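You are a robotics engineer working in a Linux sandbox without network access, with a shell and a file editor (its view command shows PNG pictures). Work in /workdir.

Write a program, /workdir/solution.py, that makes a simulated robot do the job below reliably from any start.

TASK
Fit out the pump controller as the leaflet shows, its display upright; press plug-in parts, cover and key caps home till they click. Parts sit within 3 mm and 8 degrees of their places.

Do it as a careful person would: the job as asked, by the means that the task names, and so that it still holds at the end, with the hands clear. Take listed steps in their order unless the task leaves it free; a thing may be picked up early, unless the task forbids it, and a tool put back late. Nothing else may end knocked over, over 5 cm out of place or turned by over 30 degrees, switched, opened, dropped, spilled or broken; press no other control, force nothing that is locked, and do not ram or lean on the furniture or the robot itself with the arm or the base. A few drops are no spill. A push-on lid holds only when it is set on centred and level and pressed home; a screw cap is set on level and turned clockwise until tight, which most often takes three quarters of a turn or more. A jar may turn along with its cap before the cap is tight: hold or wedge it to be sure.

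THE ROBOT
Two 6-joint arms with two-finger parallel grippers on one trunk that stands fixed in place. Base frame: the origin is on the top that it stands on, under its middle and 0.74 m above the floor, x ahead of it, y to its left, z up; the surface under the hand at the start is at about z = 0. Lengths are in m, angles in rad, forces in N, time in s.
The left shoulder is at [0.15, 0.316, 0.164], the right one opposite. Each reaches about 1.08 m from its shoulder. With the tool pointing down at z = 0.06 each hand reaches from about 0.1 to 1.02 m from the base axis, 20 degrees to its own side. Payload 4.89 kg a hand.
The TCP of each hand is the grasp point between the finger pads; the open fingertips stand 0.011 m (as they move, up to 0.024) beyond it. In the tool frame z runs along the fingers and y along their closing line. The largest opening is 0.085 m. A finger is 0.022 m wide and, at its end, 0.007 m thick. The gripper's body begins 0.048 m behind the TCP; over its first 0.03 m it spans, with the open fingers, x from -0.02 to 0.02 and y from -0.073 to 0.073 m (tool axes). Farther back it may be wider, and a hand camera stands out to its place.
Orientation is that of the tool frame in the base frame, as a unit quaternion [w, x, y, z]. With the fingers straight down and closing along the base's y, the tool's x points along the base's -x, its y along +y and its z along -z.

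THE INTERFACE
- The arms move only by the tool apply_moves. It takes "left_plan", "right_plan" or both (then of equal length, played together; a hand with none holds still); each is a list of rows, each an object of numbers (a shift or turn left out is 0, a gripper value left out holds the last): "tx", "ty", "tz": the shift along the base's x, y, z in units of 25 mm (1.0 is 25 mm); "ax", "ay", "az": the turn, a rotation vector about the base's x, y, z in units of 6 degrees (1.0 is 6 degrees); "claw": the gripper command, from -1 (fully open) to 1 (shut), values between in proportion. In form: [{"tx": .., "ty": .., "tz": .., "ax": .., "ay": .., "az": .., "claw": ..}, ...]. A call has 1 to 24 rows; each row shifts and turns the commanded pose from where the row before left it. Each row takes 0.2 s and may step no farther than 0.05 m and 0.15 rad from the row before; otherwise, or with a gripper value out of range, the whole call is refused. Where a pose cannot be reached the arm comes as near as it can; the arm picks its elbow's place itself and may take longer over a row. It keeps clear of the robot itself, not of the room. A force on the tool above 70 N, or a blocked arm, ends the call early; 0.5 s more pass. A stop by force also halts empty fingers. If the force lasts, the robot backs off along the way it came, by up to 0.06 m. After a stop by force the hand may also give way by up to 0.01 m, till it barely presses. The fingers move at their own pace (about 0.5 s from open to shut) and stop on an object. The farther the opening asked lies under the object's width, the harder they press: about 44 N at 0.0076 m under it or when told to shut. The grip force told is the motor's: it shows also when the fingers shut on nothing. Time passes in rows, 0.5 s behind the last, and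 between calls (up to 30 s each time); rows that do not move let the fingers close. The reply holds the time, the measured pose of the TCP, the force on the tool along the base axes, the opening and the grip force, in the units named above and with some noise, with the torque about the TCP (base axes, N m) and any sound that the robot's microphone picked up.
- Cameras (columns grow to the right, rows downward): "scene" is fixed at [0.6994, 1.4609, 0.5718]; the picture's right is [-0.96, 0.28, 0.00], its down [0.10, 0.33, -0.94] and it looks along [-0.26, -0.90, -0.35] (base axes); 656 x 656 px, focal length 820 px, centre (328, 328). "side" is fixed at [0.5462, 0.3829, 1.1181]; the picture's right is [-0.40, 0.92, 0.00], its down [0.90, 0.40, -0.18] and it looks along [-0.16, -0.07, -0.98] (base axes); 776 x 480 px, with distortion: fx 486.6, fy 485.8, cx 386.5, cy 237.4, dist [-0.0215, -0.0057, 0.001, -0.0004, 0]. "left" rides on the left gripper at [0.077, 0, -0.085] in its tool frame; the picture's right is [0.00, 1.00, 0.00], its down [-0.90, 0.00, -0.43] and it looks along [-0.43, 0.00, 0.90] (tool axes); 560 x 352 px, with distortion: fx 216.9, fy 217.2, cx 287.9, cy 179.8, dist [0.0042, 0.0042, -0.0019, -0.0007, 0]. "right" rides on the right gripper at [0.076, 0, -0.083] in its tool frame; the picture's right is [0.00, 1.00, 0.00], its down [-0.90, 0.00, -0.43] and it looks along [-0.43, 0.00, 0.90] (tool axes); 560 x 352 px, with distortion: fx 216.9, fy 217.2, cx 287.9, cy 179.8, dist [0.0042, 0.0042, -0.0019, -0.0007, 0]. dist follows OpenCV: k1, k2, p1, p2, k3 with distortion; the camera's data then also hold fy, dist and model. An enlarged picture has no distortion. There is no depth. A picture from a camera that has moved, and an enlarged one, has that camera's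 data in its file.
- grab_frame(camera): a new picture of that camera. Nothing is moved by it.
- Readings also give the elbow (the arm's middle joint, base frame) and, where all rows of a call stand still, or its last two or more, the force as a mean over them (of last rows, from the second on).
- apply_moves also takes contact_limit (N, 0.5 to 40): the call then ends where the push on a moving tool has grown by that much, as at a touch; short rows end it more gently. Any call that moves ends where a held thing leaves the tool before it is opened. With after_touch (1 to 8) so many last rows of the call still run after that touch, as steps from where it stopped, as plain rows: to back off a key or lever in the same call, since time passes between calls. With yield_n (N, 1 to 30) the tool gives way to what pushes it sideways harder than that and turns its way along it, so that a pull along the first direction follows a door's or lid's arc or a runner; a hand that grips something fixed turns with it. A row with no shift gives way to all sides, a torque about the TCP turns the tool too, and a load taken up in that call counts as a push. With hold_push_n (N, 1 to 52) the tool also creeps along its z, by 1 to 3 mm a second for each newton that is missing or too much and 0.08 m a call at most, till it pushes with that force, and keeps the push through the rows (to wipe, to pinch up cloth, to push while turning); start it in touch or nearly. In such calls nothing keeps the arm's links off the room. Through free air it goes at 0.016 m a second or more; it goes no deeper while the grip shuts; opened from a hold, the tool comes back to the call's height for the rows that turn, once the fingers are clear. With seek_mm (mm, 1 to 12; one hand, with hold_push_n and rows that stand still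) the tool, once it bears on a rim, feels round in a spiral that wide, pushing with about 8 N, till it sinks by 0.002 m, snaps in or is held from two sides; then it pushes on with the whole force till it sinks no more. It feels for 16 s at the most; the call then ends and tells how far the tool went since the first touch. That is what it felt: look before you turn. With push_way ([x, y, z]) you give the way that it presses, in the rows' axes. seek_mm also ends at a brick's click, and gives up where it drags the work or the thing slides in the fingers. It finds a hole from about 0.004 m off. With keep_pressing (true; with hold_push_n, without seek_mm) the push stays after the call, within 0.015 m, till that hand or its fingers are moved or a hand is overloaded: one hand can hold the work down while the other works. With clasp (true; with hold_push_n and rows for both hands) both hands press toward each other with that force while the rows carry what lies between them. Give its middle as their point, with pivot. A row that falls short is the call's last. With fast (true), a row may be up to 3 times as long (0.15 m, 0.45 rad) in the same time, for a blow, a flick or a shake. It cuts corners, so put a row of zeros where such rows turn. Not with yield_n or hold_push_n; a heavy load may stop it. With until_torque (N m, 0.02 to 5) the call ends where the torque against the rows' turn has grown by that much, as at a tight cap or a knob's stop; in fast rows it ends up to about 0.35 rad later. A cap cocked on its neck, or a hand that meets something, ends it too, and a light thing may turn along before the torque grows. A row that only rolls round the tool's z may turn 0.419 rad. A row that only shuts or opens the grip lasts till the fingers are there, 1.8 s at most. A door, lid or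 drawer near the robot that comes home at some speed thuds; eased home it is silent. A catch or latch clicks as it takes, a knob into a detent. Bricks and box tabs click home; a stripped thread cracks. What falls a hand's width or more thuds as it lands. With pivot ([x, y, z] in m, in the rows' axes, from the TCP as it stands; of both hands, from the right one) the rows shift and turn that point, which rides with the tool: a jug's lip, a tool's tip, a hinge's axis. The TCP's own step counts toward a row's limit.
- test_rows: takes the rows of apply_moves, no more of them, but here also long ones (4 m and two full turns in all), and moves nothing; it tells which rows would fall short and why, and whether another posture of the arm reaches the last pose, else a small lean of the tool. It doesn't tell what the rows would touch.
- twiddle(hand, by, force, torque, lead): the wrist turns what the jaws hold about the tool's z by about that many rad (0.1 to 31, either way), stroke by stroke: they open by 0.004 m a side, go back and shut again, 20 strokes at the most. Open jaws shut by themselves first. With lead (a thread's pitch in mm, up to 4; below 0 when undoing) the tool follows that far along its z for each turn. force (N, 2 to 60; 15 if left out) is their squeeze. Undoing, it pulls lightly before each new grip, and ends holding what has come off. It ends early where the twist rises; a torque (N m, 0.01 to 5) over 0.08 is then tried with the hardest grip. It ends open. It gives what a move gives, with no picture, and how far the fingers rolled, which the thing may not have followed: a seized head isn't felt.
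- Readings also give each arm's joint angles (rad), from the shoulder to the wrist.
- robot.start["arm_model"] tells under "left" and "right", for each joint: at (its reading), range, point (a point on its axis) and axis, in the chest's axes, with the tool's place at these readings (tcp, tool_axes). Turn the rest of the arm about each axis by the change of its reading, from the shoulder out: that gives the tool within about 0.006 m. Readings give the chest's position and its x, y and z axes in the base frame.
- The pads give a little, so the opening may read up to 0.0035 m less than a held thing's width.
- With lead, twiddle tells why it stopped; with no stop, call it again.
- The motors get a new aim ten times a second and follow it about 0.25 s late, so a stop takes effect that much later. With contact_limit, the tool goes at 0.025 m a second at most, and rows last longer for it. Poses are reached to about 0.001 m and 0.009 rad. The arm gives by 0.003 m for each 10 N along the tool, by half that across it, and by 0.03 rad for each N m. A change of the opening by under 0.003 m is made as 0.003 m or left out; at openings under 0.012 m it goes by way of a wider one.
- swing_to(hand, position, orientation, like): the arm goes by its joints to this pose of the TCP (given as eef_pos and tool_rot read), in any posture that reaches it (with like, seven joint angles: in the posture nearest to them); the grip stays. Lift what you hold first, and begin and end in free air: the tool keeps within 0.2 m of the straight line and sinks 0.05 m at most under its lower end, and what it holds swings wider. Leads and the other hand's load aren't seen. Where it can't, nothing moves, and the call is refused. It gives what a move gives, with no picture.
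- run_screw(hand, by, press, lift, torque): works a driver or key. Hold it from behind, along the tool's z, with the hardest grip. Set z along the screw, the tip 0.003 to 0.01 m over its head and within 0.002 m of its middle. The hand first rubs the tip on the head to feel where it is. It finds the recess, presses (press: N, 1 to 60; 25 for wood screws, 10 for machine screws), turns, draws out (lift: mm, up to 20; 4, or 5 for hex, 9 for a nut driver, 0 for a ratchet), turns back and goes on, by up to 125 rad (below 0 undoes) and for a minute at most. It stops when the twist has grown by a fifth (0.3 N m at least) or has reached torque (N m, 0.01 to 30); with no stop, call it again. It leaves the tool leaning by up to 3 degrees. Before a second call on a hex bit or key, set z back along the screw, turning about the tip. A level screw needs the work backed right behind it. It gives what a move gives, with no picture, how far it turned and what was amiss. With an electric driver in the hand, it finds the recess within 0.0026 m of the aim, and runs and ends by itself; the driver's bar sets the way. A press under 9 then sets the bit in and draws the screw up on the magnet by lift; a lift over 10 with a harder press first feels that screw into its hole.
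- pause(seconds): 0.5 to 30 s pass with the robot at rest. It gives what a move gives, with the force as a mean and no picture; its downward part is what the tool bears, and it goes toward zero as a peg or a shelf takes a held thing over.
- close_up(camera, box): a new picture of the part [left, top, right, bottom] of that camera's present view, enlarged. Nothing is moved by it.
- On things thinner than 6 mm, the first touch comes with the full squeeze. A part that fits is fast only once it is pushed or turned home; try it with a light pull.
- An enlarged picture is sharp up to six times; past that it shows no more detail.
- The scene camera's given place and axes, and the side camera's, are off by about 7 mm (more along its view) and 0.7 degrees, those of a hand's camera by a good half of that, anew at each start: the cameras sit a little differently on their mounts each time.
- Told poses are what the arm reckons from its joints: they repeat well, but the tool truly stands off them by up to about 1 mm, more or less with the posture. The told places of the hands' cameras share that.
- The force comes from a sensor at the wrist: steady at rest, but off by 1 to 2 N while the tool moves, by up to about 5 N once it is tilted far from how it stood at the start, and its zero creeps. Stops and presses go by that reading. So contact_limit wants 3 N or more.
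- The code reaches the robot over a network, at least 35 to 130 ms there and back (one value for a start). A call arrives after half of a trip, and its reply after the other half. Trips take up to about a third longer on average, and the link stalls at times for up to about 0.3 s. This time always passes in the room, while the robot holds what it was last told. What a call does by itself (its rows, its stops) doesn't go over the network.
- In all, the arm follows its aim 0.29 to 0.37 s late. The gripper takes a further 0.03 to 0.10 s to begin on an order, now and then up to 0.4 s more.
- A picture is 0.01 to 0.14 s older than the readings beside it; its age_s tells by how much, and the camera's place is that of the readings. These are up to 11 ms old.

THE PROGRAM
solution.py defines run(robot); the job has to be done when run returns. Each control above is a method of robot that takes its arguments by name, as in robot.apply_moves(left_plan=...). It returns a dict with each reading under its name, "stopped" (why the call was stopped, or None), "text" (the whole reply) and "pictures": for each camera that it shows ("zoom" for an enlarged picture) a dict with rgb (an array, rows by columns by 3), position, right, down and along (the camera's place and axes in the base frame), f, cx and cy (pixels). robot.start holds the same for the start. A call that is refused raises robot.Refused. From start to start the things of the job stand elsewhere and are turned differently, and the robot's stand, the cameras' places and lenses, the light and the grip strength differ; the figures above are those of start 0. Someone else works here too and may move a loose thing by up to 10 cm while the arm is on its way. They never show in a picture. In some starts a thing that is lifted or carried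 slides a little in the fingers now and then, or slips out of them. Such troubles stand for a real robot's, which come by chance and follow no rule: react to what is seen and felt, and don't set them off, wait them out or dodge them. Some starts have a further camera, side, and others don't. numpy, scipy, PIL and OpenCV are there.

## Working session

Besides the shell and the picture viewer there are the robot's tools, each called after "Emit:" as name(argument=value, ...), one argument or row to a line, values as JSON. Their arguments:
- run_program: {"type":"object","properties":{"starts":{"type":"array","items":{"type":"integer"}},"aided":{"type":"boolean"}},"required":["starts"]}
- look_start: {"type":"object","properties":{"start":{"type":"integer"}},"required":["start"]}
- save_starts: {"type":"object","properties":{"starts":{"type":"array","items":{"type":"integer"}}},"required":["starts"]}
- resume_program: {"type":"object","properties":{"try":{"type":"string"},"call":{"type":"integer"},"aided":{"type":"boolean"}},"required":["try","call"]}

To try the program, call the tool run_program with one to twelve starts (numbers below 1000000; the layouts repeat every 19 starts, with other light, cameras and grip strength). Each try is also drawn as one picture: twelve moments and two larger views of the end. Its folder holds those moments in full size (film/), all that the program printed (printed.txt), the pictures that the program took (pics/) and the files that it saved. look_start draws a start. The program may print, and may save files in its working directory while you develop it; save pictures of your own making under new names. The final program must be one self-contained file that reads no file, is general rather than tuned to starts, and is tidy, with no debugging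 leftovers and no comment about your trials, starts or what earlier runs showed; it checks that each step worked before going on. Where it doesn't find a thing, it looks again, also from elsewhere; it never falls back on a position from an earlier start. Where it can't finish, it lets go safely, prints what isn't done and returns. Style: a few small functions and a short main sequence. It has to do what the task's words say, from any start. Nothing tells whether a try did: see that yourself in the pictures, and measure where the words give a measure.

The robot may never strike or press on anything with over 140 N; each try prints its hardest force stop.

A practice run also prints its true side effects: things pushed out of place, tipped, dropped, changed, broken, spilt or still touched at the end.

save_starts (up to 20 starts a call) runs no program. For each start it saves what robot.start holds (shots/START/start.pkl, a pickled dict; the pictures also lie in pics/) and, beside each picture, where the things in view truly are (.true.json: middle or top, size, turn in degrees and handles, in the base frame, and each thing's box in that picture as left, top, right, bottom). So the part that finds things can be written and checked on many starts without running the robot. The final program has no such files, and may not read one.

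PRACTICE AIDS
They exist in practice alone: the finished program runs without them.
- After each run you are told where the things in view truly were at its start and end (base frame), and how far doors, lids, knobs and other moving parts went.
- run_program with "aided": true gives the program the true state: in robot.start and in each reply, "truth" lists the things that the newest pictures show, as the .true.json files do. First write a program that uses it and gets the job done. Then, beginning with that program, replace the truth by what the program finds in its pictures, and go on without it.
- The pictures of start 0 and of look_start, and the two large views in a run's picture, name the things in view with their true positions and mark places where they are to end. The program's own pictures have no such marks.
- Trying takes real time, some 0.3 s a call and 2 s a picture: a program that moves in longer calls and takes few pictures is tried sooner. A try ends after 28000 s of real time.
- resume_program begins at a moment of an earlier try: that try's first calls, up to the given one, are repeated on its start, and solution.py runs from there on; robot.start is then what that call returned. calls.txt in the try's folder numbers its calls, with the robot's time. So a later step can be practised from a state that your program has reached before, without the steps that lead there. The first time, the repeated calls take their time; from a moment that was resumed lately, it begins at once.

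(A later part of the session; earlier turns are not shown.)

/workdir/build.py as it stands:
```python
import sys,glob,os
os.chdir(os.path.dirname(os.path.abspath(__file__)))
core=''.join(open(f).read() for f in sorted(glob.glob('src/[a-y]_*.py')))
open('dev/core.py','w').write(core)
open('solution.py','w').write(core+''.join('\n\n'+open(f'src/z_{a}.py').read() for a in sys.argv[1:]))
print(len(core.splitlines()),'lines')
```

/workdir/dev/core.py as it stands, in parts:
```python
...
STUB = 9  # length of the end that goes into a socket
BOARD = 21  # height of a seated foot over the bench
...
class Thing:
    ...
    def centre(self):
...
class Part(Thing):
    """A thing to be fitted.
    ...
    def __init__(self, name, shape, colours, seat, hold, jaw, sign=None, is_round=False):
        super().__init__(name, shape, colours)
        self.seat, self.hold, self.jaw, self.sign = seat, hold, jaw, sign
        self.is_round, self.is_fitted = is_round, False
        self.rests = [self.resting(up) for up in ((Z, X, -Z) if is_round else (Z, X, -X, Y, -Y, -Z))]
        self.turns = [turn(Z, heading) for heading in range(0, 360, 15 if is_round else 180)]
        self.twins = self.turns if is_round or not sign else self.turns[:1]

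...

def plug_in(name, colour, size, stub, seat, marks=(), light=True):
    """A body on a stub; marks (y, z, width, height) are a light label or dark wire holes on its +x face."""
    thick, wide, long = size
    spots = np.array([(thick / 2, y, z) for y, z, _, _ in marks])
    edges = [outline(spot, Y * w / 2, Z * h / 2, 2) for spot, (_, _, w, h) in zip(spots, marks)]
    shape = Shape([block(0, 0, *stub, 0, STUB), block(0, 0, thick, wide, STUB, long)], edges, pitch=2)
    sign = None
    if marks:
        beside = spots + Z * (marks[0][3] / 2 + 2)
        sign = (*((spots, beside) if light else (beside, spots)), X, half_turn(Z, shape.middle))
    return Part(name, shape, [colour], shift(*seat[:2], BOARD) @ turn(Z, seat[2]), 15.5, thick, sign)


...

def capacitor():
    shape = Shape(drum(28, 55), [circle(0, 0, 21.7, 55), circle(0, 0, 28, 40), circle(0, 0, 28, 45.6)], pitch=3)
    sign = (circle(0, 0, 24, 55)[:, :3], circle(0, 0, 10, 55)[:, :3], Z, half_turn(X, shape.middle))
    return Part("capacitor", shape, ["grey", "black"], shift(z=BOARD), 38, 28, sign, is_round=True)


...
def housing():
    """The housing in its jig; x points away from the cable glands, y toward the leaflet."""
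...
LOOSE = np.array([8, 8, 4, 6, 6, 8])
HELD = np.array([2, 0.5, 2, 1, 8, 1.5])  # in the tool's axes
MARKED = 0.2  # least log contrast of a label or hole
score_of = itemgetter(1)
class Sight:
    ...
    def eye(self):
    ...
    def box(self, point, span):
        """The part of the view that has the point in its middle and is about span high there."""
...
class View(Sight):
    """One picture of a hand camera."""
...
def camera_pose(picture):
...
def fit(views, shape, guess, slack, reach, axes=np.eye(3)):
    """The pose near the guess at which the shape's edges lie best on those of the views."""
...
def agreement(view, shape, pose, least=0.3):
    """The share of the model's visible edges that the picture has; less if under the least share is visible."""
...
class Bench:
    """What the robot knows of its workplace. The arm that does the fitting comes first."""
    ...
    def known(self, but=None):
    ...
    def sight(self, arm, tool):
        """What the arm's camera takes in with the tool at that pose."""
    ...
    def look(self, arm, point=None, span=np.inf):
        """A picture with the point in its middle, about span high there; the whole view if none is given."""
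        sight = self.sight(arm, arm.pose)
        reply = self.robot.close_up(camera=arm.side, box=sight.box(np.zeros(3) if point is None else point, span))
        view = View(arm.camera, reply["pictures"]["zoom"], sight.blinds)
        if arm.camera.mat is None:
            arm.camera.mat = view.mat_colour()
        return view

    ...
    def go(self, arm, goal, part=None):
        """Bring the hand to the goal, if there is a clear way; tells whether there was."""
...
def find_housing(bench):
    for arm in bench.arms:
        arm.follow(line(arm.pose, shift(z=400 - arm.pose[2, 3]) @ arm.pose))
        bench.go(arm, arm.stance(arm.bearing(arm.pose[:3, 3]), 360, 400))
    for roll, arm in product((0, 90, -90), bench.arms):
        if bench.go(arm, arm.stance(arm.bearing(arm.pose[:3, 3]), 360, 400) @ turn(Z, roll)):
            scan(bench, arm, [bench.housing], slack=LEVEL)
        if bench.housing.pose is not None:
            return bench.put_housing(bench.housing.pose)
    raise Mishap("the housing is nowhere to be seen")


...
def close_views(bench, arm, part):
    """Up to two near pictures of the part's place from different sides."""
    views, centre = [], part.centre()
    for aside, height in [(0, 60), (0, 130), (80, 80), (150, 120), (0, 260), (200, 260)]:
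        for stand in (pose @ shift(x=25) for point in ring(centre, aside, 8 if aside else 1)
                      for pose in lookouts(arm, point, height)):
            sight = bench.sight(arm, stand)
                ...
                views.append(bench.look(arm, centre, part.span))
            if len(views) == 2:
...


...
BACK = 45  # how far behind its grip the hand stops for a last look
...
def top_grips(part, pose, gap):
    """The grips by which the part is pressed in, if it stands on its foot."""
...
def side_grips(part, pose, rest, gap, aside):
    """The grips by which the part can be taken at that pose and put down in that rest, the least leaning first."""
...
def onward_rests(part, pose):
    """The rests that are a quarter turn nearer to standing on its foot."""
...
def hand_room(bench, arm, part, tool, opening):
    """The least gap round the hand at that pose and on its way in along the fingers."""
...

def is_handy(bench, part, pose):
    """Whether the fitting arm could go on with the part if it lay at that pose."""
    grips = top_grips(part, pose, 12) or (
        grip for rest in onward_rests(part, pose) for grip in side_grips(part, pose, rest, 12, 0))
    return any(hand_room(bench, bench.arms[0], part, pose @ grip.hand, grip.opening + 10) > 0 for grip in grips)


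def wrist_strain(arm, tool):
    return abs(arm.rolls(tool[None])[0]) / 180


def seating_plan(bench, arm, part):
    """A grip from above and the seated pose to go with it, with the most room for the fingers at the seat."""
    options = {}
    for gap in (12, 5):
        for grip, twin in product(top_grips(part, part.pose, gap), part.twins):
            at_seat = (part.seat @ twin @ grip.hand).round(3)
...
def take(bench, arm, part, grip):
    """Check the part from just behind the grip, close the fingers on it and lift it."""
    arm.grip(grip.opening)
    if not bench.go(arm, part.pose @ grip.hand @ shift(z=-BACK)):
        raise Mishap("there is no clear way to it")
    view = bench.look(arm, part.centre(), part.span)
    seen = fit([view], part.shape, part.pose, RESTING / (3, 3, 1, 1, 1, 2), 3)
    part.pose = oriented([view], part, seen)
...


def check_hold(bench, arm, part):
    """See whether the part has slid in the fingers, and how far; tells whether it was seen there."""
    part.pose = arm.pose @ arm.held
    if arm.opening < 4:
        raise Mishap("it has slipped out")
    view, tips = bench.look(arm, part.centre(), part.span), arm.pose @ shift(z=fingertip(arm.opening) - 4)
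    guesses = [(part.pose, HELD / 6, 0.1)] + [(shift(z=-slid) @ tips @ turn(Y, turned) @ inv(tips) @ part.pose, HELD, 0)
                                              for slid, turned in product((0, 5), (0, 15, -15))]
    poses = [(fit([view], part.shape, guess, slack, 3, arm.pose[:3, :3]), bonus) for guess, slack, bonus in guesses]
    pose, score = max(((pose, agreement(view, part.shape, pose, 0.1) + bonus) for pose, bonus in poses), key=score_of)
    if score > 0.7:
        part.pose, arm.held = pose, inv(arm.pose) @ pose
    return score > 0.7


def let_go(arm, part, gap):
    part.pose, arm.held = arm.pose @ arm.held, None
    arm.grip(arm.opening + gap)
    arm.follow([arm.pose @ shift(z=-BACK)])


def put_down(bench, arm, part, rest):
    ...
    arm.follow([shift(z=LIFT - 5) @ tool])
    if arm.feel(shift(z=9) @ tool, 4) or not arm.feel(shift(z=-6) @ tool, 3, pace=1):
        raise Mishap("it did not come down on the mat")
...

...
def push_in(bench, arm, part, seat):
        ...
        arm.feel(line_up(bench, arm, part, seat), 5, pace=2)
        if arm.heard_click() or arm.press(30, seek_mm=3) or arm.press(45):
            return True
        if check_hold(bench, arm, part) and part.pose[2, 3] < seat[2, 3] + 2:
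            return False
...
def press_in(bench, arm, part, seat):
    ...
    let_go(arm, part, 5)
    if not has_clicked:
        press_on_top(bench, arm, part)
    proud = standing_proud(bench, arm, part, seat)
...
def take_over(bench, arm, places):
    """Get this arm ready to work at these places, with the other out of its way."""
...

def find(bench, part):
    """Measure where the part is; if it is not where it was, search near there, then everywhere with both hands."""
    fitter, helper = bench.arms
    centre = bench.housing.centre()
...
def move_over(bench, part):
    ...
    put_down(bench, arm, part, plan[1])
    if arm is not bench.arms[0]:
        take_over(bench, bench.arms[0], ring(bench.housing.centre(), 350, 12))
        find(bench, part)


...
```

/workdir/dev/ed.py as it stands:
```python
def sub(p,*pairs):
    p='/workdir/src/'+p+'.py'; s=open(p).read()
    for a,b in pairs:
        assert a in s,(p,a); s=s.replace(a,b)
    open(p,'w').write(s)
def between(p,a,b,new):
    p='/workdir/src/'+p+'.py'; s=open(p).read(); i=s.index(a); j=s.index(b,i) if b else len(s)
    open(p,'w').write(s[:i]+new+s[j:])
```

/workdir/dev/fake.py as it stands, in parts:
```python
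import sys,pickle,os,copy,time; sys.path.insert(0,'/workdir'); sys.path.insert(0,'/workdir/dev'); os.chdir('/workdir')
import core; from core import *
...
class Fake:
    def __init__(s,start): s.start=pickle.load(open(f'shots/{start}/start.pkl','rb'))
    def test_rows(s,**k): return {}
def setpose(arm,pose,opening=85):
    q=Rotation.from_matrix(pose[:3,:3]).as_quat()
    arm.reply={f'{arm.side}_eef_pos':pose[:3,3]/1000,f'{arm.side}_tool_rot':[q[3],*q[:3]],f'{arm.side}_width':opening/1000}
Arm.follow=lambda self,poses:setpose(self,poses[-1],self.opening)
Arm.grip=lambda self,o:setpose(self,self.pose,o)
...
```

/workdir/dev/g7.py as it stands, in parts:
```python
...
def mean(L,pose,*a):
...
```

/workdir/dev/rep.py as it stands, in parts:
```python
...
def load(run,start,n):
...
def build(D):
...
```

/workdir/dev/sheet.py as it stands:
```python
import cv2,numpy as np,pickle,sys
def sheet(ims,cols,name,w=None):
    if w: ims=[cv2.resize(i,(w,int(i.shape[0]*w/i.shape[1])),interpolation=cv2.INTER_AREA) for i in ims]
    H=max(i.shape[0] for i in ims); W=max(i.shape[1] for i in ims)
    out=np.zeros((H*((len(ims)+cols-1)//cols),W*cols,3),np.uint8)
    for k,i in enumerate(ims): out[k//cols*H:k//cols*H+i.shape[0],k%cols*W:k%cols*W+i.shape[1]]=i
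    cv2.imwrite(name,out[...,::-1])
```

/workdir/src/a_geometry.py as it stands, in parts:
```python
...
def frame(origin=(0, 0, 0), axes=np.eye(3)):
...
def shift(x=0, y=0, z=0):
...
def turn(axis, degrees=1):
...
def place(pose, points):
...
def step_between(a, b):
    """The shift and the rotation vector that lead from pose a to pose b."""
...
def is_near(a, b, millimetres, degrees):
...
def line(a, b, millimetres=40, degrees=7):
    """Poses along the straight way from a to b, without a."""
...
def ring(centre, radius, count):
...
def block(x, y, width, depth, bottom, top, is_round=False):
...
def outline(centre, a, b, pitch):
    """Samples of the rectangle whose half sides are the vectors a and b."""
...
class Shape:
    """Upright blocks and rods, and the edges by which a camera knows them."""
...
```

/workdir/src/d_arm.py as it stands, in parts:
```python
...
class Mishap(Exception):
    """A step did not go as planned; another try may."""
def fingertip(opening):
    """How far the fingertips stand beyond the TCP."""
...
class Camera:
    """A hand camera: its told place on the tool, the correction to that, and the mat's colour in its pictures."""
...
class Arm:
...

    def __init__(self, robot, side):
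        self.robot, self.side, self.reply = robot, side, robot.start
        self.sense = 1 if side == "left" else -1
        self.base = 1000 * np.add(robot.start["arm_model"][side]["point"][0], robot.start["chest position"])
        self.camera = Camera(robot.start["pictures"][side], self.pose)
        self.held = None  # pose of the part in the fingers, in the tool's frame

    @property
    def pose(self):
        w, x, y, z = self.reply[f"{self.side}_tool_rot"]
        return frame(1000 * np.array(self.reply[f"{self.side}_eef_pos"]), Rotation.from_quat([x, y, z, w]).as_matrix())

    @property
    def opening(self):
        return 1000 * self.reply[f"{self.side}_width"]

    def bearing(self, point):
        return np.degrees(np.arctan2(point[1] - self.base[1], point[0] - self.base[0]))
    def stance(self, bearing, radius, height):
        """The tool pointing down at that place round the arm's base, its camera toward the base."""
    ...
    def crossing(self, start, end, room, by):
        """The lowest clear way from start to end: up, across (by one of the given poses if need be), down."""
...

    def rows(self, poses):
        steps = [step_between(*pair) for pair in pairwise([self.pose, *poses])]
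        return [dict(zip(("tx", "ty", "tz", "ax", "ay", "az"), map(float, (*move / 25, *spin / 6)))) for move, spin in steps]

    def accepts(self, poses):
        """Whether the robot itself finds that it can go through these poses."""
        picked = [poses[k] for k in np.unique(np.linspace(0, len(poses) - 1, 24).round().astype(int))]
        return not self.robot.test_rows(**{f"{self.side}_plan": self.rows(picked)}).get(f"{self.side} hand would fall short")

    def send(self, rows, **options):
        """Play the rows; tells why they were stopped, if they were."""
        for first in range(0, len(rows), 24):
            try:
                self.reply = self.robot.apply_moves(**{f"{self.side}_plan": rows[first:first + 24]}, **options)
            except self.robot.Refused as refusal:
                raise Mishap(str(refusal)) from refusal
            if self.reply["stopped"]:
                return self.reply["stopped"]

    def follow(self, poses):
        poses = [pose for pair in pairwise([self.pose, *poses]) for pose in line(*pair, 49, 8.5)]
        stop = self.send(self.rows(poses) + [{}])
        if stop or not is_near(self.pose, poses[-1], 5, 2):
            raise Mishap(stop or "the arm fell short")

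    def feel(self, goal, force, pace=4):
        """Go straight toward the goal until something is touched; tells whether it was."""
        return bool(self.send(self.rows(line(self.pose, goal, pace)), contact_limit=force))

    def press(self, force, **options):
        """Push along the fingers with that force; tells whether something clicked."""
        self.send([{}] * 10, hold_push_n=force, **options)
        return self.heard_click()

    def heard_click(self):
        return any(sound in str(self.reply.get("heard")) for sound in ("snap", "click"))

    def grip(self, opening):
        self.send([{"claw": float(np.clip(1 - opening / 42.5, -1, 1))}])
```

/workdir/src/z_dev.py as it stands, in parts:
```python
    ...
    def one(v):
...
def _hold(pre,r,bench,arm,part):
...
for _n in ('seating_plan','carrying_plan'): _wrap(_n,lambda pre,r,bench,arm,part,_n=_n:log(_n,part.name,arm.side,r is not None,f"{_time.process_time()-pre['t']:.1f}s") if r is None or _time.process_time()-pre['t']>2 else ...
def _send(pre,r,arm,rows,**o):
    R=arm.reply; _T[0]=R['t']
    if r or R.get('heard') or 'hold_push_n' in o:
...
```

View /workdir/v/a.jpg

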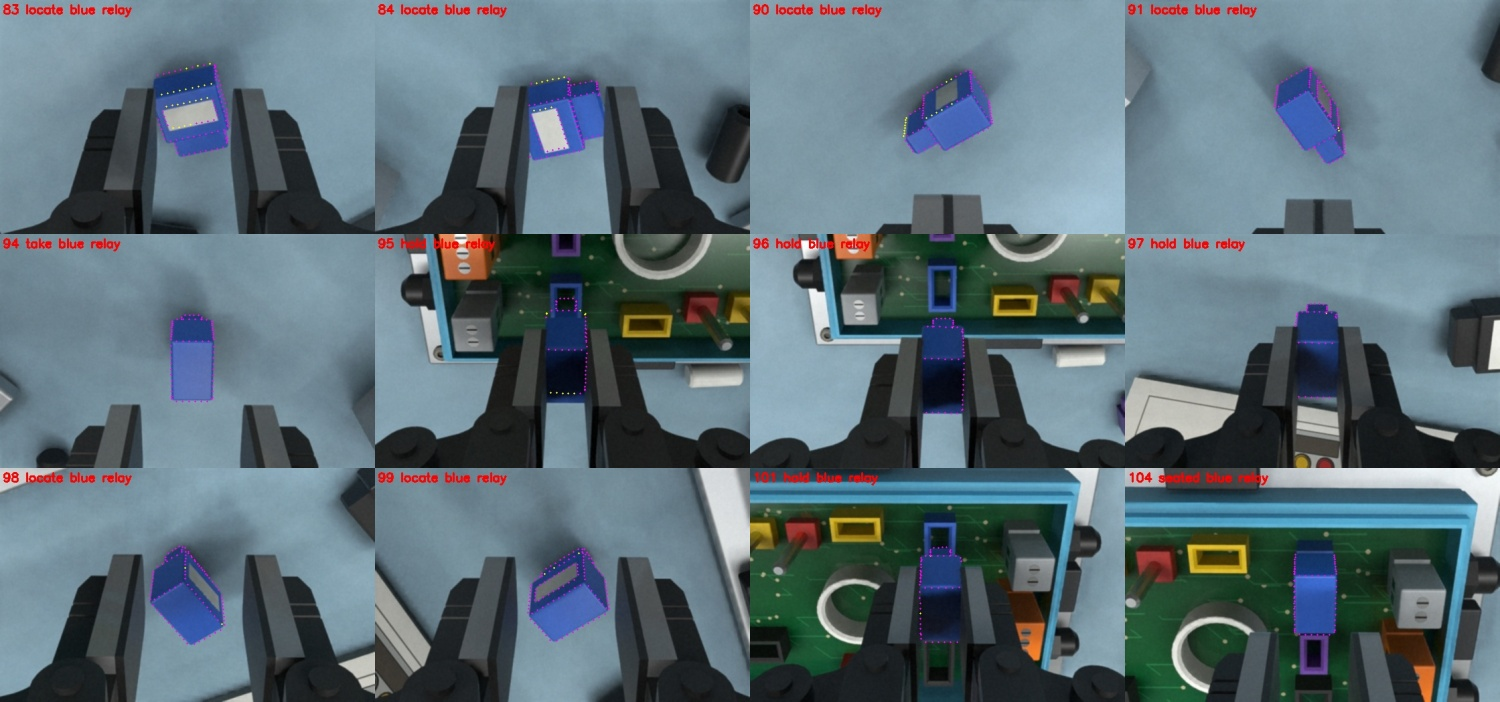

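```bash
cd /workdir && cat > /tmp/e4.py <<'E'
import sys; sys.path.insert(0,'/workdir/dev')
from ed import *
between('b_things','def plug_in(','def capacitor(','''def plug_in(name, colour, size, stub, seat, marks=()):
    """A body on a stub; marks (y, z, width, height) are the label or the wire holes on its broad faces."""
    thick, wide, long = size
    edges = [outline((side * thick / 2, y, z), Y * w / 2, Z * h / 2, 2) for side in (-1, 1) for y, z, w, h in marks]
    shape = Shape([block(0, 0, *stub, 0, STUB), block(0, 0, thick, wide, STUB, long)], edges, pitch=2)
    return Part(name, shape, [colour], shift(*seat[:2], BOARD) @ turn(Z, seat[2]), 15.5, thick)


def terminal_plug(colour, poles, stub, y):
    holes = [(5.2 * k - 2.6 * (poles - 1), 16.4, 3.3, 5.1) for k in range(poles)]
    return plug_in(f"{colour} plug", colour, (14, 5 * poles + 4, 29), stub, (-68, y, 0), holes)


''')
sub('b_things',('''    return Part("capacitor", shape, ["grey", "black"], shift(z=BOARD), 38, 28, sign, is_round=True)
''','''    part = Part("capacitor", shape, ["grey", "black"], shift(z=BOARD), 38, 28, sign, is_round=True)
    part.clicks = False  # it stands loose in its ring
    return part
'''),('self.is_round, self.is_fitted = is_round, False','self.is_round, self.clicks, self.is_fitted = is_round, True, False'))
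between('d_arm','    def __init__(self, robot, side):','    def bearing(','''    def __init__(self, robot, side):
        self.robot, self.side, self.sense = robot, side, 1 if side == "left" else -1
        self.base = 1000 * np.add(robot.start["arm_model"][side]["point"][0], robot.start["chest position"])
        self.read(robot.start)
        self.camera = Camera(robot.start["pictures"][side], self.pose)
        self.aim = self.pose  # the commanded pose
        self.held = None  # pose of the part in the fingers, in the tool's frame

    def read(self, reply):
        w, x, y, z = reply[f"{self.side}_tool_rot"]
        self.pose = frame(1000 * np.array(reply[f"{self.side}_eef_pos"]), Rotation.from_quat([x, y, z, w]).as_matrix())
        self.opening = 1000 * reply[f"{self.side}_width"]
        self.heard_click = any(sound in str(reply.get("heard")) for sound in ("snap", "click"))

''')
between('d_arm','    def rows(',None,'''    def rows(self, poses):
        steps = [step_between(*pair) for pair in pairwise([self.aim, *poses])]
        return [dict(zip(("tx", "ty", "tz", "ax", "ay", "az"), map(float, (*move / 25, *spin / 6)))) for move, spin in steps]

    def accepts(self, poses):
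        """Whether the robot itself finds that it can go through these poses."""
        picked = [poses[k] for k in np.unique(np.linspace(0, len(poses) - 1, 24).round().astype(int))]
        return not self.robot.test_rows(**{f"{self.side}_plan": self.rows(picked)}).get(f"{self.side} hand would fall short")

    def send(self, poses, claw=(), **options):
        """Play one row for each pose; tells why they were stopped, if they were."""
        for first in range(0, len(poses), 24):
            rows = [row | dict(claw) for row in self.rows(poses[first:first + 24])]
            try:
                reply = self.robot.apply_moves(**{f"{self.side}_plan": rows}, **options)
            except self.robot.Refused as refusal:
                raise Mishap(str(refusal)) from refusal
            self.read(reply)
            self.aim = self.pose if reply["stopped"] else poses[first:first + 24][-1]
            if reply["stopped"]:
                return reply["stopped"]

    def follow(self, poses):
        """Go through the poses, and make up for what is missing at the last one."""
        for _ in range(2):
            poses = [pose for pair in pairwise([self.aim, *poses]) for pose in line(*pair, 49, 8.5)]
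            if stop := self.send(poses + poses[-1:]):
                raise Mishap(stop)
            if is_near(self.pose, poses[-1], 3, 1.5):
                return
            self.aim, poses = self.pose, poses[-1:]
        raise Mishap("the arm fell short")

    def feel(self, goal, force, pace=4):
        """Go straight toward the goal until something is touched; tells whether it was."""
        return bool(self.send(line(self.aim, goal, pace), contact_limit=force))

    def press(self, force, **options):
        """Push along the fingers with that force; tells whether something clicked."""
        self.send([self.aim] * 10, hold_push_n=force, **options)
        return self.heard_click

    def grip(self, opening):
        self.send([self.aim], claw={"claw": float(np.clip(1 - opening / 42.5, -1, 1))})
''')
sub('d_arm',('''        return [dict(zip(("tx", "ty", "tz", "ax", "ay", "az"), map(float, (*move / 25, *spin / 6)))) for move, spin in steps]''',
 '''        return [dict(zip(("tx", "ty", "tz", "ax", "ay", "az"), np.round([*move / 25, *spin / 6], 5).tolist()))
                for move, spin in steps]'''))
sub('e_bench',('''        sight = self.sight(arm, arm.pose)
        reply = self.robot.close_up(camera=arm.side, box=sight.box(np.zeros(3) if point is None else point, span))
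        view = View(arm.camera, reply["pictures"]["zoom"], sight.blinds)
''','''        box = self.sight(arm, arm.pose).box(np.zeros(3) if point is None else point, span)
        picture = self.robot.close_up(camera=arm.side, box=box)["pictures"]["zoom"]
        arm.pose = camera_pose(picture) @ inv(arm.camera.on_tool)
        view = View(arm.camera, picture, self.sight(arm, arm.pose).blinds)
'''),('''    for arm in bench.arms:
        arm.follow(line(arm.pose, shift(z=400 - arm.pose[2, 3]) @ arm.pose))
''','''    for arm in bench.arms:
        arm.grip(0)
        arm.follow([shift(z=400 - arm.pose[2, 3]) @ arm.pose])
'''),('''    views, centre = [], part.centre()
''','''    views, centre = [], part.centre()
    arm.grip(0)
'''))
sub('c_vision',("HELD = np.array([2, 0.5, 2, 1, 8, 1.5])  # in the tool's axes\n","HELD = np.array([0.5, 3, 0.3, 8, 1, 1])  # in the camera's axes\n"),
 ('MARKED = 0.2  # least log contrast of a label or hole','MARKED = 0.2  # least log contrast of a sign'))
between('f_job','def check_hold(','def let_go(','''def check_hold(bench, arm, part):
    """See how far the part has sunk or swung in the fingers; tells whether it was seen there."""
    if arm.opening < 4:
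        raise Mishap("it has slipped out")
    view = bench.look(arm, place(arm.pose @ arm.held, part.shape.middle), part.span)
    part.pose, tips, found = arm.pose @ arm.held, arm.pose @ shift(z=fingertip(arm.opening) - 4), []
    for sunk, swung in product((0, 3, 7, -5, -10), (0, 12, -12)):
        guess = shift(z=-sunk) @ tips @ turn(Y, swung) @ inv(tips) @ part.pose
        pose = fit([view], part.shape, guess, HELD * (1, 1, 1, 1 if swung else 0.03, 1, 1), 3, view.pose[:3, :3])
        doubt = 0.02 * norm(place(pose, part.shape.middle) - place(guess, part.shape.middle)) + 0.03 * bool(sunk) + 0.1 * bool(swung)
        found.append((pose, agreement(view, part.shape, pose, 0.1) - doubt))
    pose, score = max(found, key=score_of)
    if score > 0.6:
        part.pose, arm.held = pose, inv(arm.pose) @ pose
    return score > 0.6


''')
sub('f_job',('''    arm.grip(grip.opening)
    if not bench.go(arm, part.pose @ grip.hand @ shift(z=-BACK)):
        raise Mishap("there is no clear way to it")
''','''    if not bench.go(arm, part.pose @ grip.hand @ shift(z=-BACK)):
        raise Mishap("there is no clear way to it")
    arm.grip(grip.opening)
'''),('arm.feel(shift(z=-6) @ tool, 3, pace=1)','arm.feel(shift(z=-14) @ tool, 3, pace=1)'),
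('''    if arm is not bench.arms[0]:
        take_over(bench, bench.arms[0], ring(bench.housing.centre(), 350, 12))
        find(bench, part)
''','''    if arm is not bench.arms[0]:
        take_over(bench, bench.arms[0], ring(bench.housing.centre(), 350, 12))
'''),('''    find(bench, part)
    for _ in range(4):
        plan''','''    for _ in range(5):
        find(bench, part)
        plan'''),
('''        if arm.heard_click() or arm.press(30, seek_mm=3) or arm.press(45):
            return True
''','''        if arm.heard_click or arm.press(33 if part.clicks else 10, seek_mm=3):
            return True
'''),('''    if not has_clicked:
        press_on_top''','''    if part.clicks and not has_clicked:
        press_on_top'''))
between('f_job','def is_handy(','def wrist_strain(','''def is_handy(bench, part, pose):
    """Whether the fitting arm could go on with the part if it lay at that pose, with room to spare."""
    arm = bench.arms[0]
    home = arm.stance(arm.bearing(bench.housing.centre()), 420, 200)
    grips = top_grips(part, pose, 25) or (
        grip for rest in onward_rests(part, pose) for grip in side_grips(part, pose, rest, 25, 0))
    for grip in grips:
        tool, room = pose @ grip.hand, partial(arm.room, opening=grip.opening, obstacles=bench.known(part))
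        nearby = [frame(aside) @ tool for aside in ring(Z, 8, 4)]
        if (room(nearby).min() > 0 and hand_room(bench, arm, part, tool, grip.opening) > 0
                and arm.crossing(home, tool @ shift(z=-BACK), room, [])):
            return True
    return False


''')
sub('z_dev',("R=arm.reply; _T[0]=R['t']","R=_R[0]; _T[0]=R['t']"),("def _send(pre,r,arm,rows,**o):","_R=[None]\n_wrap('read',lambda pre,r,arm,reply:_R.__setitem__(0,reply),Arm)\ndef _send(pre,r,arm,rows,**o):"))
s=open('/workdir/dev/fake.py').read()
a=s.index('def setpose'); b=s.index('Arm.follow=')
s=s[:a]+"def setpose(arm,pose,opening=85): arm.pose=arm.aim=pose; arm.opening=opening\n"+s[b:]
open('/workdir/dev/fake.py','w').write(s)
E
python3 /tmp/e4.py && python3 build.py dev && cd dev && cat > h1.py <<'E'
from rep import *
class B:
    def look(s,*a): return s.v
class A: pass
run=int(sys.argv[1])
for s in sys.argv[2:]:
  cam=Bench(Fake(int(s)%19)).arms[0].camera
  for f in sorted(glob.glob(f'runs/{run:03d}_start{s}/v*_hold.pkl'))[:34]:
    D=build(pickle.load(open(f,'rb'))); b=B(); b.v=D['views'][0]; a=A(); a.pose=b.v.told@inv(cam.on_tool); a.held=D['held']; a.opening=D['opening']; p=D['part']
    b.v.blinds[0]=(b.v.blinds[0][0],a.pose)
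    t=time.time(); r=check_hold(b,a,p); c=frame(p.shape.middle); m,sp=step_between(D['held']@c,a.held@c)
    print(s,f[-13:-9],p.name[:12].ljust(12),r,m,sp,'down',-D['tool'][2,:3],round(agreement(b.v,p.shape,p.pose,0.1),2),round(time.time()-t,1))
E
python3 h1.py 14 0 3
```

```text
1385 lines
0 0036 grey plug    True [-1.4  0.8 -0.6] [0.2 0.  0.2] down [-0.2  0.   1. ] 0.87 0.2
0 0038 grey plug    True [-1.1  0.9 -0.5] [ 0.5 -0.   0.3] down [-0.8 -0.   0.6] 0.96 0.3
0 0039 grey plug    True [ 2.4  1.2 -3.6] [0.7 0.  0.5] down [-0.8  0.   0.6] 0.96 0.2
0 0040 grey plug    True [ 2.7  1.2 -3.5] [0.7 0.  0.3] down [-0.8 -0.   0.6] 0.96 0.2
0 0044 grey plug    True [-1.1  1.1 -0.1] [0.7 0.7 0.2] down [0. 0. 1.] 1.0 0.2
0 0051 orange plug  True [-0.1  0.9 -0. ] [ 0.3 -0.  -0.1] down [-0.2  0.   1. ] 0.97 0.3
0 0056 orange plug  True [-2.5  0.9  1.7] [ 0.3 -0.  -0. ] down [-0.8  0.   0.6] 1.0 0.3
0 0060 orange plug  True [-0.1  0.3 -0. ] [-0.4  0.   0.1] down [-0.  0.  1.] 0.98 0.2
0 0067 green plug   True [0.3 0.9 0.2] [ 0.3  0.  -0. ] down [-0.2 -0.   1. ] 0.96 0.3
0 0069 green plug   True [-0.2  0.9 -0. ] [0.2 0.  0.2] down [-0.2 -0.   1. ] 0.99 0.3
0 0071 green plug   True [-0.5  0.9 -0.2] [0.2 0.  0.3] down [-0.2 -0.   1. ] 1.0 0.3
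0 0073 green plug   True [-0.4  0.9 -0.2] [0.2 0.  0.3] down [-0.2  0.   1. ] 0.99 0.3
0 0077 green plug   True [-2.1  0.9  1.8] [ 0.3 -0.  -0.1] down [-0.8 -0.   0.6] 1.0 0.3
0 0079 green plug   False [0. 0. 0.] [0. 0. 0.] down [-0.  0.  1.] 0.2 0.2
0 0093 blue relay   True [-0.1  0.8 -0.1] [ 0.3 -0.   0.3] down [-0.8 -0.   0.6] 0.88 0.2
0 0095 blue relay   True [-1.7  0.8  2.2] [0.6 0.  0.2] down [-0.  0.  1.] 0.81 0.2
0 0096 blue relay   True [-2.7  1.3 -0.7] [  0.7 -10.4   0.3] down [-0.  0.  1.] 0.94 0.2
0 0097 blue relay   True [1.9 1.  0.9] [-0.4 -0.   0.5] down [0. 0. 1.] 0.92 0.2
0 0101 blue relay   True [-1.   0.2 -0.5] [-0.1  0.   0.1] down [ 0. -0.  1.] 0.82 0.2
0 0108 flow module  True [-1.2  0.9 -0.5] [ 0.2  0.  -0.1] down [-0.2 -0.   1. ] 0.9 0.2
0 0110 flow module  True [-0.8  0.9 -0.4] [ 0.5 -0.   0.1] down [-0.8 -0.   0.6] 1.0 0.2
0 0112 flow module  True [ -3.7  -0.  -11.3] [ -0.1 -30.8   0. ] down [0. 0. 1.] 0.83 0.2
0 0119 black relay  True [-0.7  0.8 -0.3] [0.1 0.  0.2] down [-0.2 -0.   1. ] 0.93 0.3
0 0121 black relay  True [-0.   0.7 -0.1] [ 0.3 -0.   0.1] down [-0.8  0.   0.6] 0.97 0.3
0 0123 black relay  True [-0.6  0.4 -0.3] [-0.1 -0.   0.7] down [0. 0. 1.] 0.85 0.2
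0 0130 yellow fuse  True [-0.5  0.8 -0.2] [0.2 0.  0.5] down [-0.8  0.   0.6] 0.83 0.2
0 0132 yellow fuse  True [-1.5  1.1 -0.2] [ 0.7 -1.   0.1] down [-0.  0.  1.] 1.0 0.2
0 0139 red fuse     True [0.2 0.8 0.1] [-0.  -0.   0.2] down [ 0.7 -0.   0.7] 0.84 0.2
0 0141 red fuse     True [-0.4  0.3 -0.2] [-0.2 -0.   0.2] down [-0.  0.  1.] 0.9 0.2
0 0148 capacitor    True [-0.2  0.5 -0.1] [ 0.3 -0.   0.1] down [-0.2  0.   1. ] 0.88 0.3
0 0150 capacitor    True [0.1 0.6 0. ] [ 0.6 -0.   0. ] down [-0. -0.  1.] 0.92 0.3
0 0152 capacitor    True [-0.6  0.5 -0.3] [ 0.9 -0.   0. ] down [0. 0. 1.] 0.89 0.3
0 0156 capacitor    True [-0.2  0.6 -0.1] [ 1.3  0.  -0. ] down [ 0. -0.  1.] 0.9 0.3
0 0158 capacitor    True [-0.4  0.5 -0.2] [ 0.8 -0.  -0. ] down [ 0. -0.  1.] 0.8 0.3
3 0065 grey plug    True [-2.   0.7  2. ] [0.4 0.  0. ] down [-0.8  0.   0.6] 0.98 0.2
3 0067 grey plug    True [-1.5  0.7 -0.7] [0.  0.  0.2] down [ 0. -0.  1.] 0.89 0.2
3 0074 orange plug  True [0.7 0.9 0.4] [ 0.3 -0.  -0. ] down [-0.2  0.   1. ] 0.98 0.3
3 0076 orange plug  True [-0.5  0.8 -0.3] [ 0.3 -0.  -0.1] down [-0.8  0.   0.6] 1.0 0.3
3 0078 orange plug  True [-2.5  0.9  1.8] [0.6 0.  0.2] down [0. 0. 1.] 0.93 0.2
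3 0085 green plug   True [-1.6  0.8  2.2] [0.3 0.  0. ] down [-0.8  0.   0.6] 1.0 0.3
3 0087 green plug   True [-1.4  0.8  2.8] [ 0.7 -1.4  0.2] down [-0.  0.  1.] 0.98 0.2
3 0094 blue relay   True [0.5 0.8 0.3] [ 0.4 -0.  -0.3] down [-0.2 -0.   1. ] 0.93 0.3
3 0096 blue relay   True [-0.2  0.7 -0.1] [0.3 0.  0.3] down [-0.8  0.   0.6] 1.0 0.2
3 0098 blue relay   True [-2.2  0.8  1.9] [0.7 0.  0.1] down [-0. -0.  1.] 0.89 0.2
3 0105 flow module  True [-1.4  0.7  2.2] [ 0.3 -0.   0.1] down [-0.8  0.   0.6] 1.0 0.2
3 0107 flow module  True [-1.2  0.8 -0.6] [0.3 0.  0.1] down [ 0. -0.  1.] 1.0 0.2
3 0114 black relay  True [-0.5  0.8  0.9] [ 0.2 -0.   0.1] down [ 0.7 -0.   0.7] 0.9 0.3
3 0116 black relay  True [0.5 0.3 0.2] [-0.2  0.   0.2] down [-0. -0.  1.] 0.82 0.2
3 0123 yellow fuse  True [-1.7  0.7  2.1] [0.3 0.  0.2] down [-0.8  0.   0.6] 1.0 0.2
3 0125 yellow fuse  True [-0.6  0.7 -0.3] [-0.3 -0.   0.4] down [ 0. -0.  1.] 0.92 0.2
3 0132 red fuse     True [-1.7  0.8  2.4] [0.1 0.  0.2] down [-0.2  0.   1. ] 0.99 0.2
3 0134 red fuse     True [-2.   0.4  1.9] [ 0.1 -0.   0.1] down [-0.8  0.   0.6] 1.0 0.2
3 0136 red fuse     True [-0.5  0.9 -0.2] [ 0.2 -0.   0.4] down [0. 0. 1.] 0.94 0.2
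3 0143 capacitor    True [-0.1  0.6 -0.1] [ 0.5 -0.   0. ] down [-0. -0.  1.] 0.94 0.3
3 0145 capacitor    True [ -0.9   0.3 -10.5] [ 1. -0.  0.] down [-0.  0.  1.] 0.92 0.3
3 0146 capacitor    True [ -0.9   0.3 -10.4] [ 0.9 -0.   0. ] down [-0.  0.  1.] 0.87 0.3
3 0147 capacitor    True [ -0.9   0.6 -10.4] [ 0.5 -0.   0. ] down [-0. -0.  1.] 0.91 0.3
3 0148 capacitor    True [ -0.9   0.6 -10.4] [ 0.5 -0.   0. ] down [-0. -0.  1.] 0.92 0.3
3 0149 capacitor    True [ -0.9   0.6 -10.4] [ 0.5 -0.   0. ] down [-0. -0.  1.] 0.88 0.3
3 0150 capacitor    True [ -0.9   0.7 -10.4] [0.5 0.  0. ] down [-0. -0.  1.] 0.91 0.3
3 0151 capacitor    True [ -0.9   0.6 -10.4] [ 0.5 -0.   0. ] down [0. 0. 1.] 0.9 0.3
3 0152 capacitor    True [ -0.9   0.7 -10.4] [ 0.5 -0.   0. ] down [-0. -0.  1.] 0.94 0.3
3 0153 capacitor    True [ -0.9   0.6 -10.4] [ 0.5 -0.   0. ] down [ 0. -0.  1.] 0.91 0.3
3 0154 capacitor    True [ -0.9   0.6 -10.4] [ 0.6 -0.   0. ] down [-0. -0.  1.] 0.91 0.3
3 0155 capacitor    True [ -0.9   0.7 -10.4] [ 0.5 -0.   0. ] down [-0. -0.  1.] 0.94 0.3
3 0156 capacitor    True [ -0.9   0.7 -10.4] [ 0.5 -0.   0. ] down [-0.  0.  1.] 0.95 0.3
3 0157 capacitor    True [ -0.9   0.7 -10.4] [ 0.5 -0.   0. ] down [-0. -0.  1.] 0.96 0.3
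3 0158 capacitor    True [ -0.9   0.7 -10.4] [ 0.6 -0.   0. ] down [-0.  0.  1.] 0.95 0.3
```

```bash
cd /workdir/dev && python3 - <<'E'
from rep import *
np.set_printoptions(precision=2)
for s in (0,3,5):
    b=Bench(Fake(s))
    for a in b.arms:
        T=a.camera.on_tool; print(s,T[:3,3],Rotation.from_matrix(T[:3,:3]).as_rotvec(degrees=True),b.robot.start[a.side+'_tool_rot'],b.robot.start[a.side+'_eef_pos'],{k:v for k,v in a.camera.lens.items() if k in('position','right','down','along')})
for s in (0,3):
  T=[]
  for f in sorted(glob.glob(f'runs/014_start{s}/v*_hold.pkl'))[:34]:
    D=pickle.load(open(f,'rb')); t=inv(D['tool'])@D['views'][0]['told']; T.append([*t[:3,3],*Rotation.from_matrix(t[:3,:3]).as_rotvec(degrees=True)])
  print(np.mean(T,0),np.std(T,0))
L=pickle.load(open('/workdir/dev/log5.pkl','rb'))
for x in L[:40:4]:
    w,xx,y,z=x['read']['left_tool_rot']; P=frame(1000*np.array(x['read']['left_eef_pos']),Rotation.from_quat([xx,y,z,w]).as_matrix()); t=inv(P)@camera_pose(x); print(t[:3,3],Rotation.from_matrix(t[:3,:3]).as_rotvec(degrees=True),x['read']['left_tool_rot'])
E
```

```text
0 [ 76.83   0.7  -84.75] [-20.05 -19.87  88.33] [0.001, 0.0, 1.0, 0.0] [0.4609, 0.5904, 0.3553] {'position': array([0.38, 0.59, 0.44]), 'right': array([-0.,  1.,  0.]), 'down': array([0.9 , 0.  , 0.43]), 'along': array([ 0.43,  0.  , -0.9 ])}
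0 [ 76.8  -0.4 -82.8] [-20.05 -19.94  88.34] [0.0, 0.0, 1.0, 0.0] [0.3871, 0.0335, 0.3377] {'position': array([0.31, 0.03, 0.42]), 'right': array([-0.,  1.,  0.]), 'down': array([0.9 , 0.  , 0.43]), 'along': array([ 0.43,  0.  , -0.9 ])}
3 [ 77.13   0.98 -84.45] [-19.9  -20.04  88.38] [0.001, 0.001, 1.0, 0.002] [0.4751, 0.4991, 0.2828] {'position': array([0.4 , 0.5 , 0.37]), 'right': array([0., 1., 0.]), 'down': array([ 0.9 , -0.  ,  0.43]), 'along': array([ 0.43,  0.  , -0.9 ])}
3 [ 77.4  -0.1 -84.2] [-19.95 -20.02  88.41] [0.0, 0.0, 1.0, 0.0] [0.4673, 0.0838, 0.3128] {'position': array([0.39, 0.08, 0.4 ]), 'right': array([ 0.,  1., -0.]), 'down': array([ 0.9 , -0.  ,  0.43]), 'along': array([ 0.43, -0.  , -0.9 ])}
5 [ 77.4  -0.1 -84.7] [-19.95 -20.01  88.27] [0.0, 0.0, 1.0, 0.0] [0.4833, 0.5032, 0.2701] {'position': array([0.41, 0.5 , 0.35]), 'right': array([-0.,  1., -0.]), 'down': array([0.9 , 0.  , 0.43]), 'along': array([ 0.43, -0.  , -0.9 ])}
5 [ 76.5  -0.8 -84.2] [-19.93 -19.95  88.31] [0.0, 0.0, 1.0, 0.0] [0.3875, 0.0266, 0.3258] {'position': array([0.31, 0.03, 0.41]), 'right': array([-0.,  1., -0.]), 'down': array([0.9 , 0.  , 0.43]), 'along': array([ 0.43,  0.  , -0.9 ])}
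[ 76.69  -0.02 -84.49 -19.99 -19.99  88.37] [0.5  0.62 0.27 0.08 0.07 0.05]
[ 76.86   0.23 -84.66 -19.98 -19.99  88.43] [0.46 0.5  0.23 0.05 0.04 0.05]
[ 77.29   0.62 -84.25] [-20.11 -19.92  88.39] [-0.222, -0.001, 0.975, -0.003]
[ 77.29   0.62 -84.25] [-20.11 -19.92  88.39] [-0.222, -0.001, 0.975, -0.003]
[ 77.21   0.64 -84.41] [-20.04 -20.05  88.43] [0.038, 0.002, 0.999, 0.001]
[ 77.21   0.64 -84.41] [-20.05 -20.05  88.43] [0.038, 0.002, 0.999, 0.001]
[ 77.59   0.56 -84.07] [-20.05 -19.93  88.35] [-0.203, 0.373, 0.901, 0.087]
[ 77.59   0.56 -84.07] [-20.06 -19.93  88.35] [-0.203, 0.373, 0.901, 0.087]
[ 77.45   0.43 -84.6 ] [-20.04 -19.82  88.41] [0.074, 0.382, 0.92, -0.034]
[ 77.66  -0.19 -84.78] [-19.97 -19.92  88.4 ] [0.029, 0.705, 0.708, -0.025]
[ 77.66  -0.19 -84.78] [-19.97 -19.92  88.4 ] [0.029, 0.705, 0.708, -0.025]
[ 77.19  -1.13 -84.54] [-19.83 -19.94  88.35] [-0.083, 0.902, 0.371, 0.204]
```

```bash
cd /workdir/dev && python3 - <<'E'
from rep import *
np.set_printoptions(precision=2)
for s in (0,3):
  A=[];Bv=[];P=[]
  for f in sorted(glob.glob(f'runs/014_start{s}/v*_hold.pkl'))[:36]:
    D=pickle.load(open(f,'rb')); tool=D['tool']; c=D['views'][0]['told']
    if abs((inv(tool)@c)[2,3]+83.3)<0.3: continue
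    A.append(np.hstack([tool[:3,:3],np.eye(3)])); Bv.append(c[:3,3]-tool[:3,3]); P.append(tool)
  x=np.linalg.lstsq(np.vstack(A),np.hstack(Bv),rcond=None)[0]; print(s,x)
  for a,b,p in list(zip(A,Bv,P))[::2]: print('  ',p[:3,3].round(),p[:3,2].round(1),p[:3,0].round(1),b-a[:,:3]@x[:3])
E
```

```text
0 [ 76.8   -0.03 -84.5   -0.18   0.73   0.06]
   [438.  71.  53.] [-0.2  0.1 -1. ] [-0.9  0.5  0.2] [-0.2   0.71 -0.01]
   [385.  70.  48.] [ 0.8  0.  -0.6] [0.6 0.  0.8] [-0.19  0.56 -0.18]
   [433. 301.  86.] [ 0.  0. -1.] [ 0.7 -0.7 -0. ] [-0.14  0.67  0.16]
   [454. 278.  85.] [ 0. -0. -1.] [ 0.7 -0.7  0. ] [-0.05  0.68 -0.02]
   [474. 118.  53.] [-0.2  0.  -1. ] [-1.  -0.   0.2] [-0.28  0.62 -0.12]
   [476. 118.  53.] [-0.2 -0.  -1. ] [-1.  -0.   0.2] [-0.12  0.71  0.01]
   [478. 256.  86.] [ 0.  0. -1.] [ 0.7 -0.7  0. ] [-0.45  0.69  0.2 ]
   [410. 277.  84.] [ 0. -0. -1.] [ 0.7 -0.7  0. ] [-0.2   0.59  0.16]
   [469. 121.  68.] [ 0. -0. -1.] [-0.9  0.5 -0. ] [-0.08  0.76  0.19]
   [476. 118.  53.] [-0.2  0.  -1. ] [-1.   0.   0.2] [-0.32  0.74 -0.21]
   [431. 256.  84.] [-0.  0. -1.] [ 0.7 -0.7 -0. ] [-0.44  0.89  0.1 ]
   [441.  89.  52.] [ 0.4  0.7 -0.6] [0.3 0.5 0.8] [-0.15  0.81  0.33]
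   [426. 462.  50.] [-0.7 -0.4 -0.6] [-0.5 -0.3  0.8] [-0.11  0.46  0.14]
   [396. 432.  52.] [ 0.4  0.6 -0.7] [-0.4 -0.6 -0.7] [-0.36  0.83  0.16]
   [410. 483.  71.] [-0.2 -0.1 -1. ] [-0.9 -0.5  0.2] [-0.47  0.48  0.21]
   [408. 227.  81.] [ 0.  0. -1.] [ 0.7 -0.7 -0. ] [-0.01  0.99 -0.11]
   [409. 230.  80.] [-0. -0. -1.] [ 0.7 -0.7 -0. ] [-0.13  0.98  0.04]
   [407. 227.  80.] [ 0.  0. -1.] [ 0.7 -0.7 -0. ] [0.22 0.97 0.05]
3 [ 76.83   0.01 -84.51  -0.16   0.68   0.13]
   [568. 193.  50.] [-0.4 -0.7 -0.6] [-0.3 -0.5  0.8] [-0.18  0.55 -0.06]
   [438.  71.  53.] [-0.2  0.1 -1. ] [-0.9  0.5  0.2] [-0.03  0.84  0.07]
   [456. 279.  85.] [-0.  0. -1.] [ 0.7 -0.7 -0. ] [-0.29  0.71  0.24]
   [479. 255.  84.] [ 0.  0. -1.] [ 0.7 -0.7  0. ] [-0.13  0.51 -0.05]
   [538. 176.  50.] [-0.7 -0.4 -0.6] [-0.5 -0.3  0.8] [0.07 0.93 0.26]
   [567. 194.  50.] [-0.4 -0.7 -0.6] [-0.3 -0.5  0.8] [-0.28  1.03  0.31]
   [397. 433.  55.] [ 0.4  0.6 -0.7] [-0.4 -0.6 -0.7] [-0.17  0.57  0.05]
   [426. 462.  50.] [-0.7 -0.4 -0.6] [-0.5 -0.3  0.8] [0.14 0.81 0.32]
   [494. 129.  53.] [-0.1  0.1 -1. ] [-0.9  0.5  0.2] [-0.12  0.51  0.09]
   [436. 204.  85.] [-0. -0. -1.] [ 0.7  0.7 -0. ] [-0.47  0.86  0.12]
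   [408. 228.  70.] [ 0.  0. -1.] [ 0.7 -0.7  0. ] [-0.27  0.57  0.03]
   [491. 131.  86.] [-0.  0. -1.] [-0.9  0.5  0. ] [-0.18  0.64 -0.2 ]
   [491. 131.  86.] [-0.  0. -1.] [-0.9  0.5  0. ] [-0.38  0.54 -0.1 ]
   [508. 146.  86.] [ 0. -0. -1.] [-0.9  0.5 -0. ] [-0.41  0.43  0.48]
   [507. 147.  86.] [ 0. -0. -1.] [-0.9  0.5 -0. ] [-0.09  0.89  0.14]
   [491. 131.  86.] [ 0.  0. -1.] [-0.9  0.5  0. ] [0.04 0.73 0.29]
   [491. 130.  86.] [ 0.  0. -1.] [-0.9  0.5  0. ] [-0.16  0.73  0.09]
   [491. 130.  87.] [ 0.  0. -1.] [-0.9  0.5  0. ] [ 0.24  0.93 -0.01]
```

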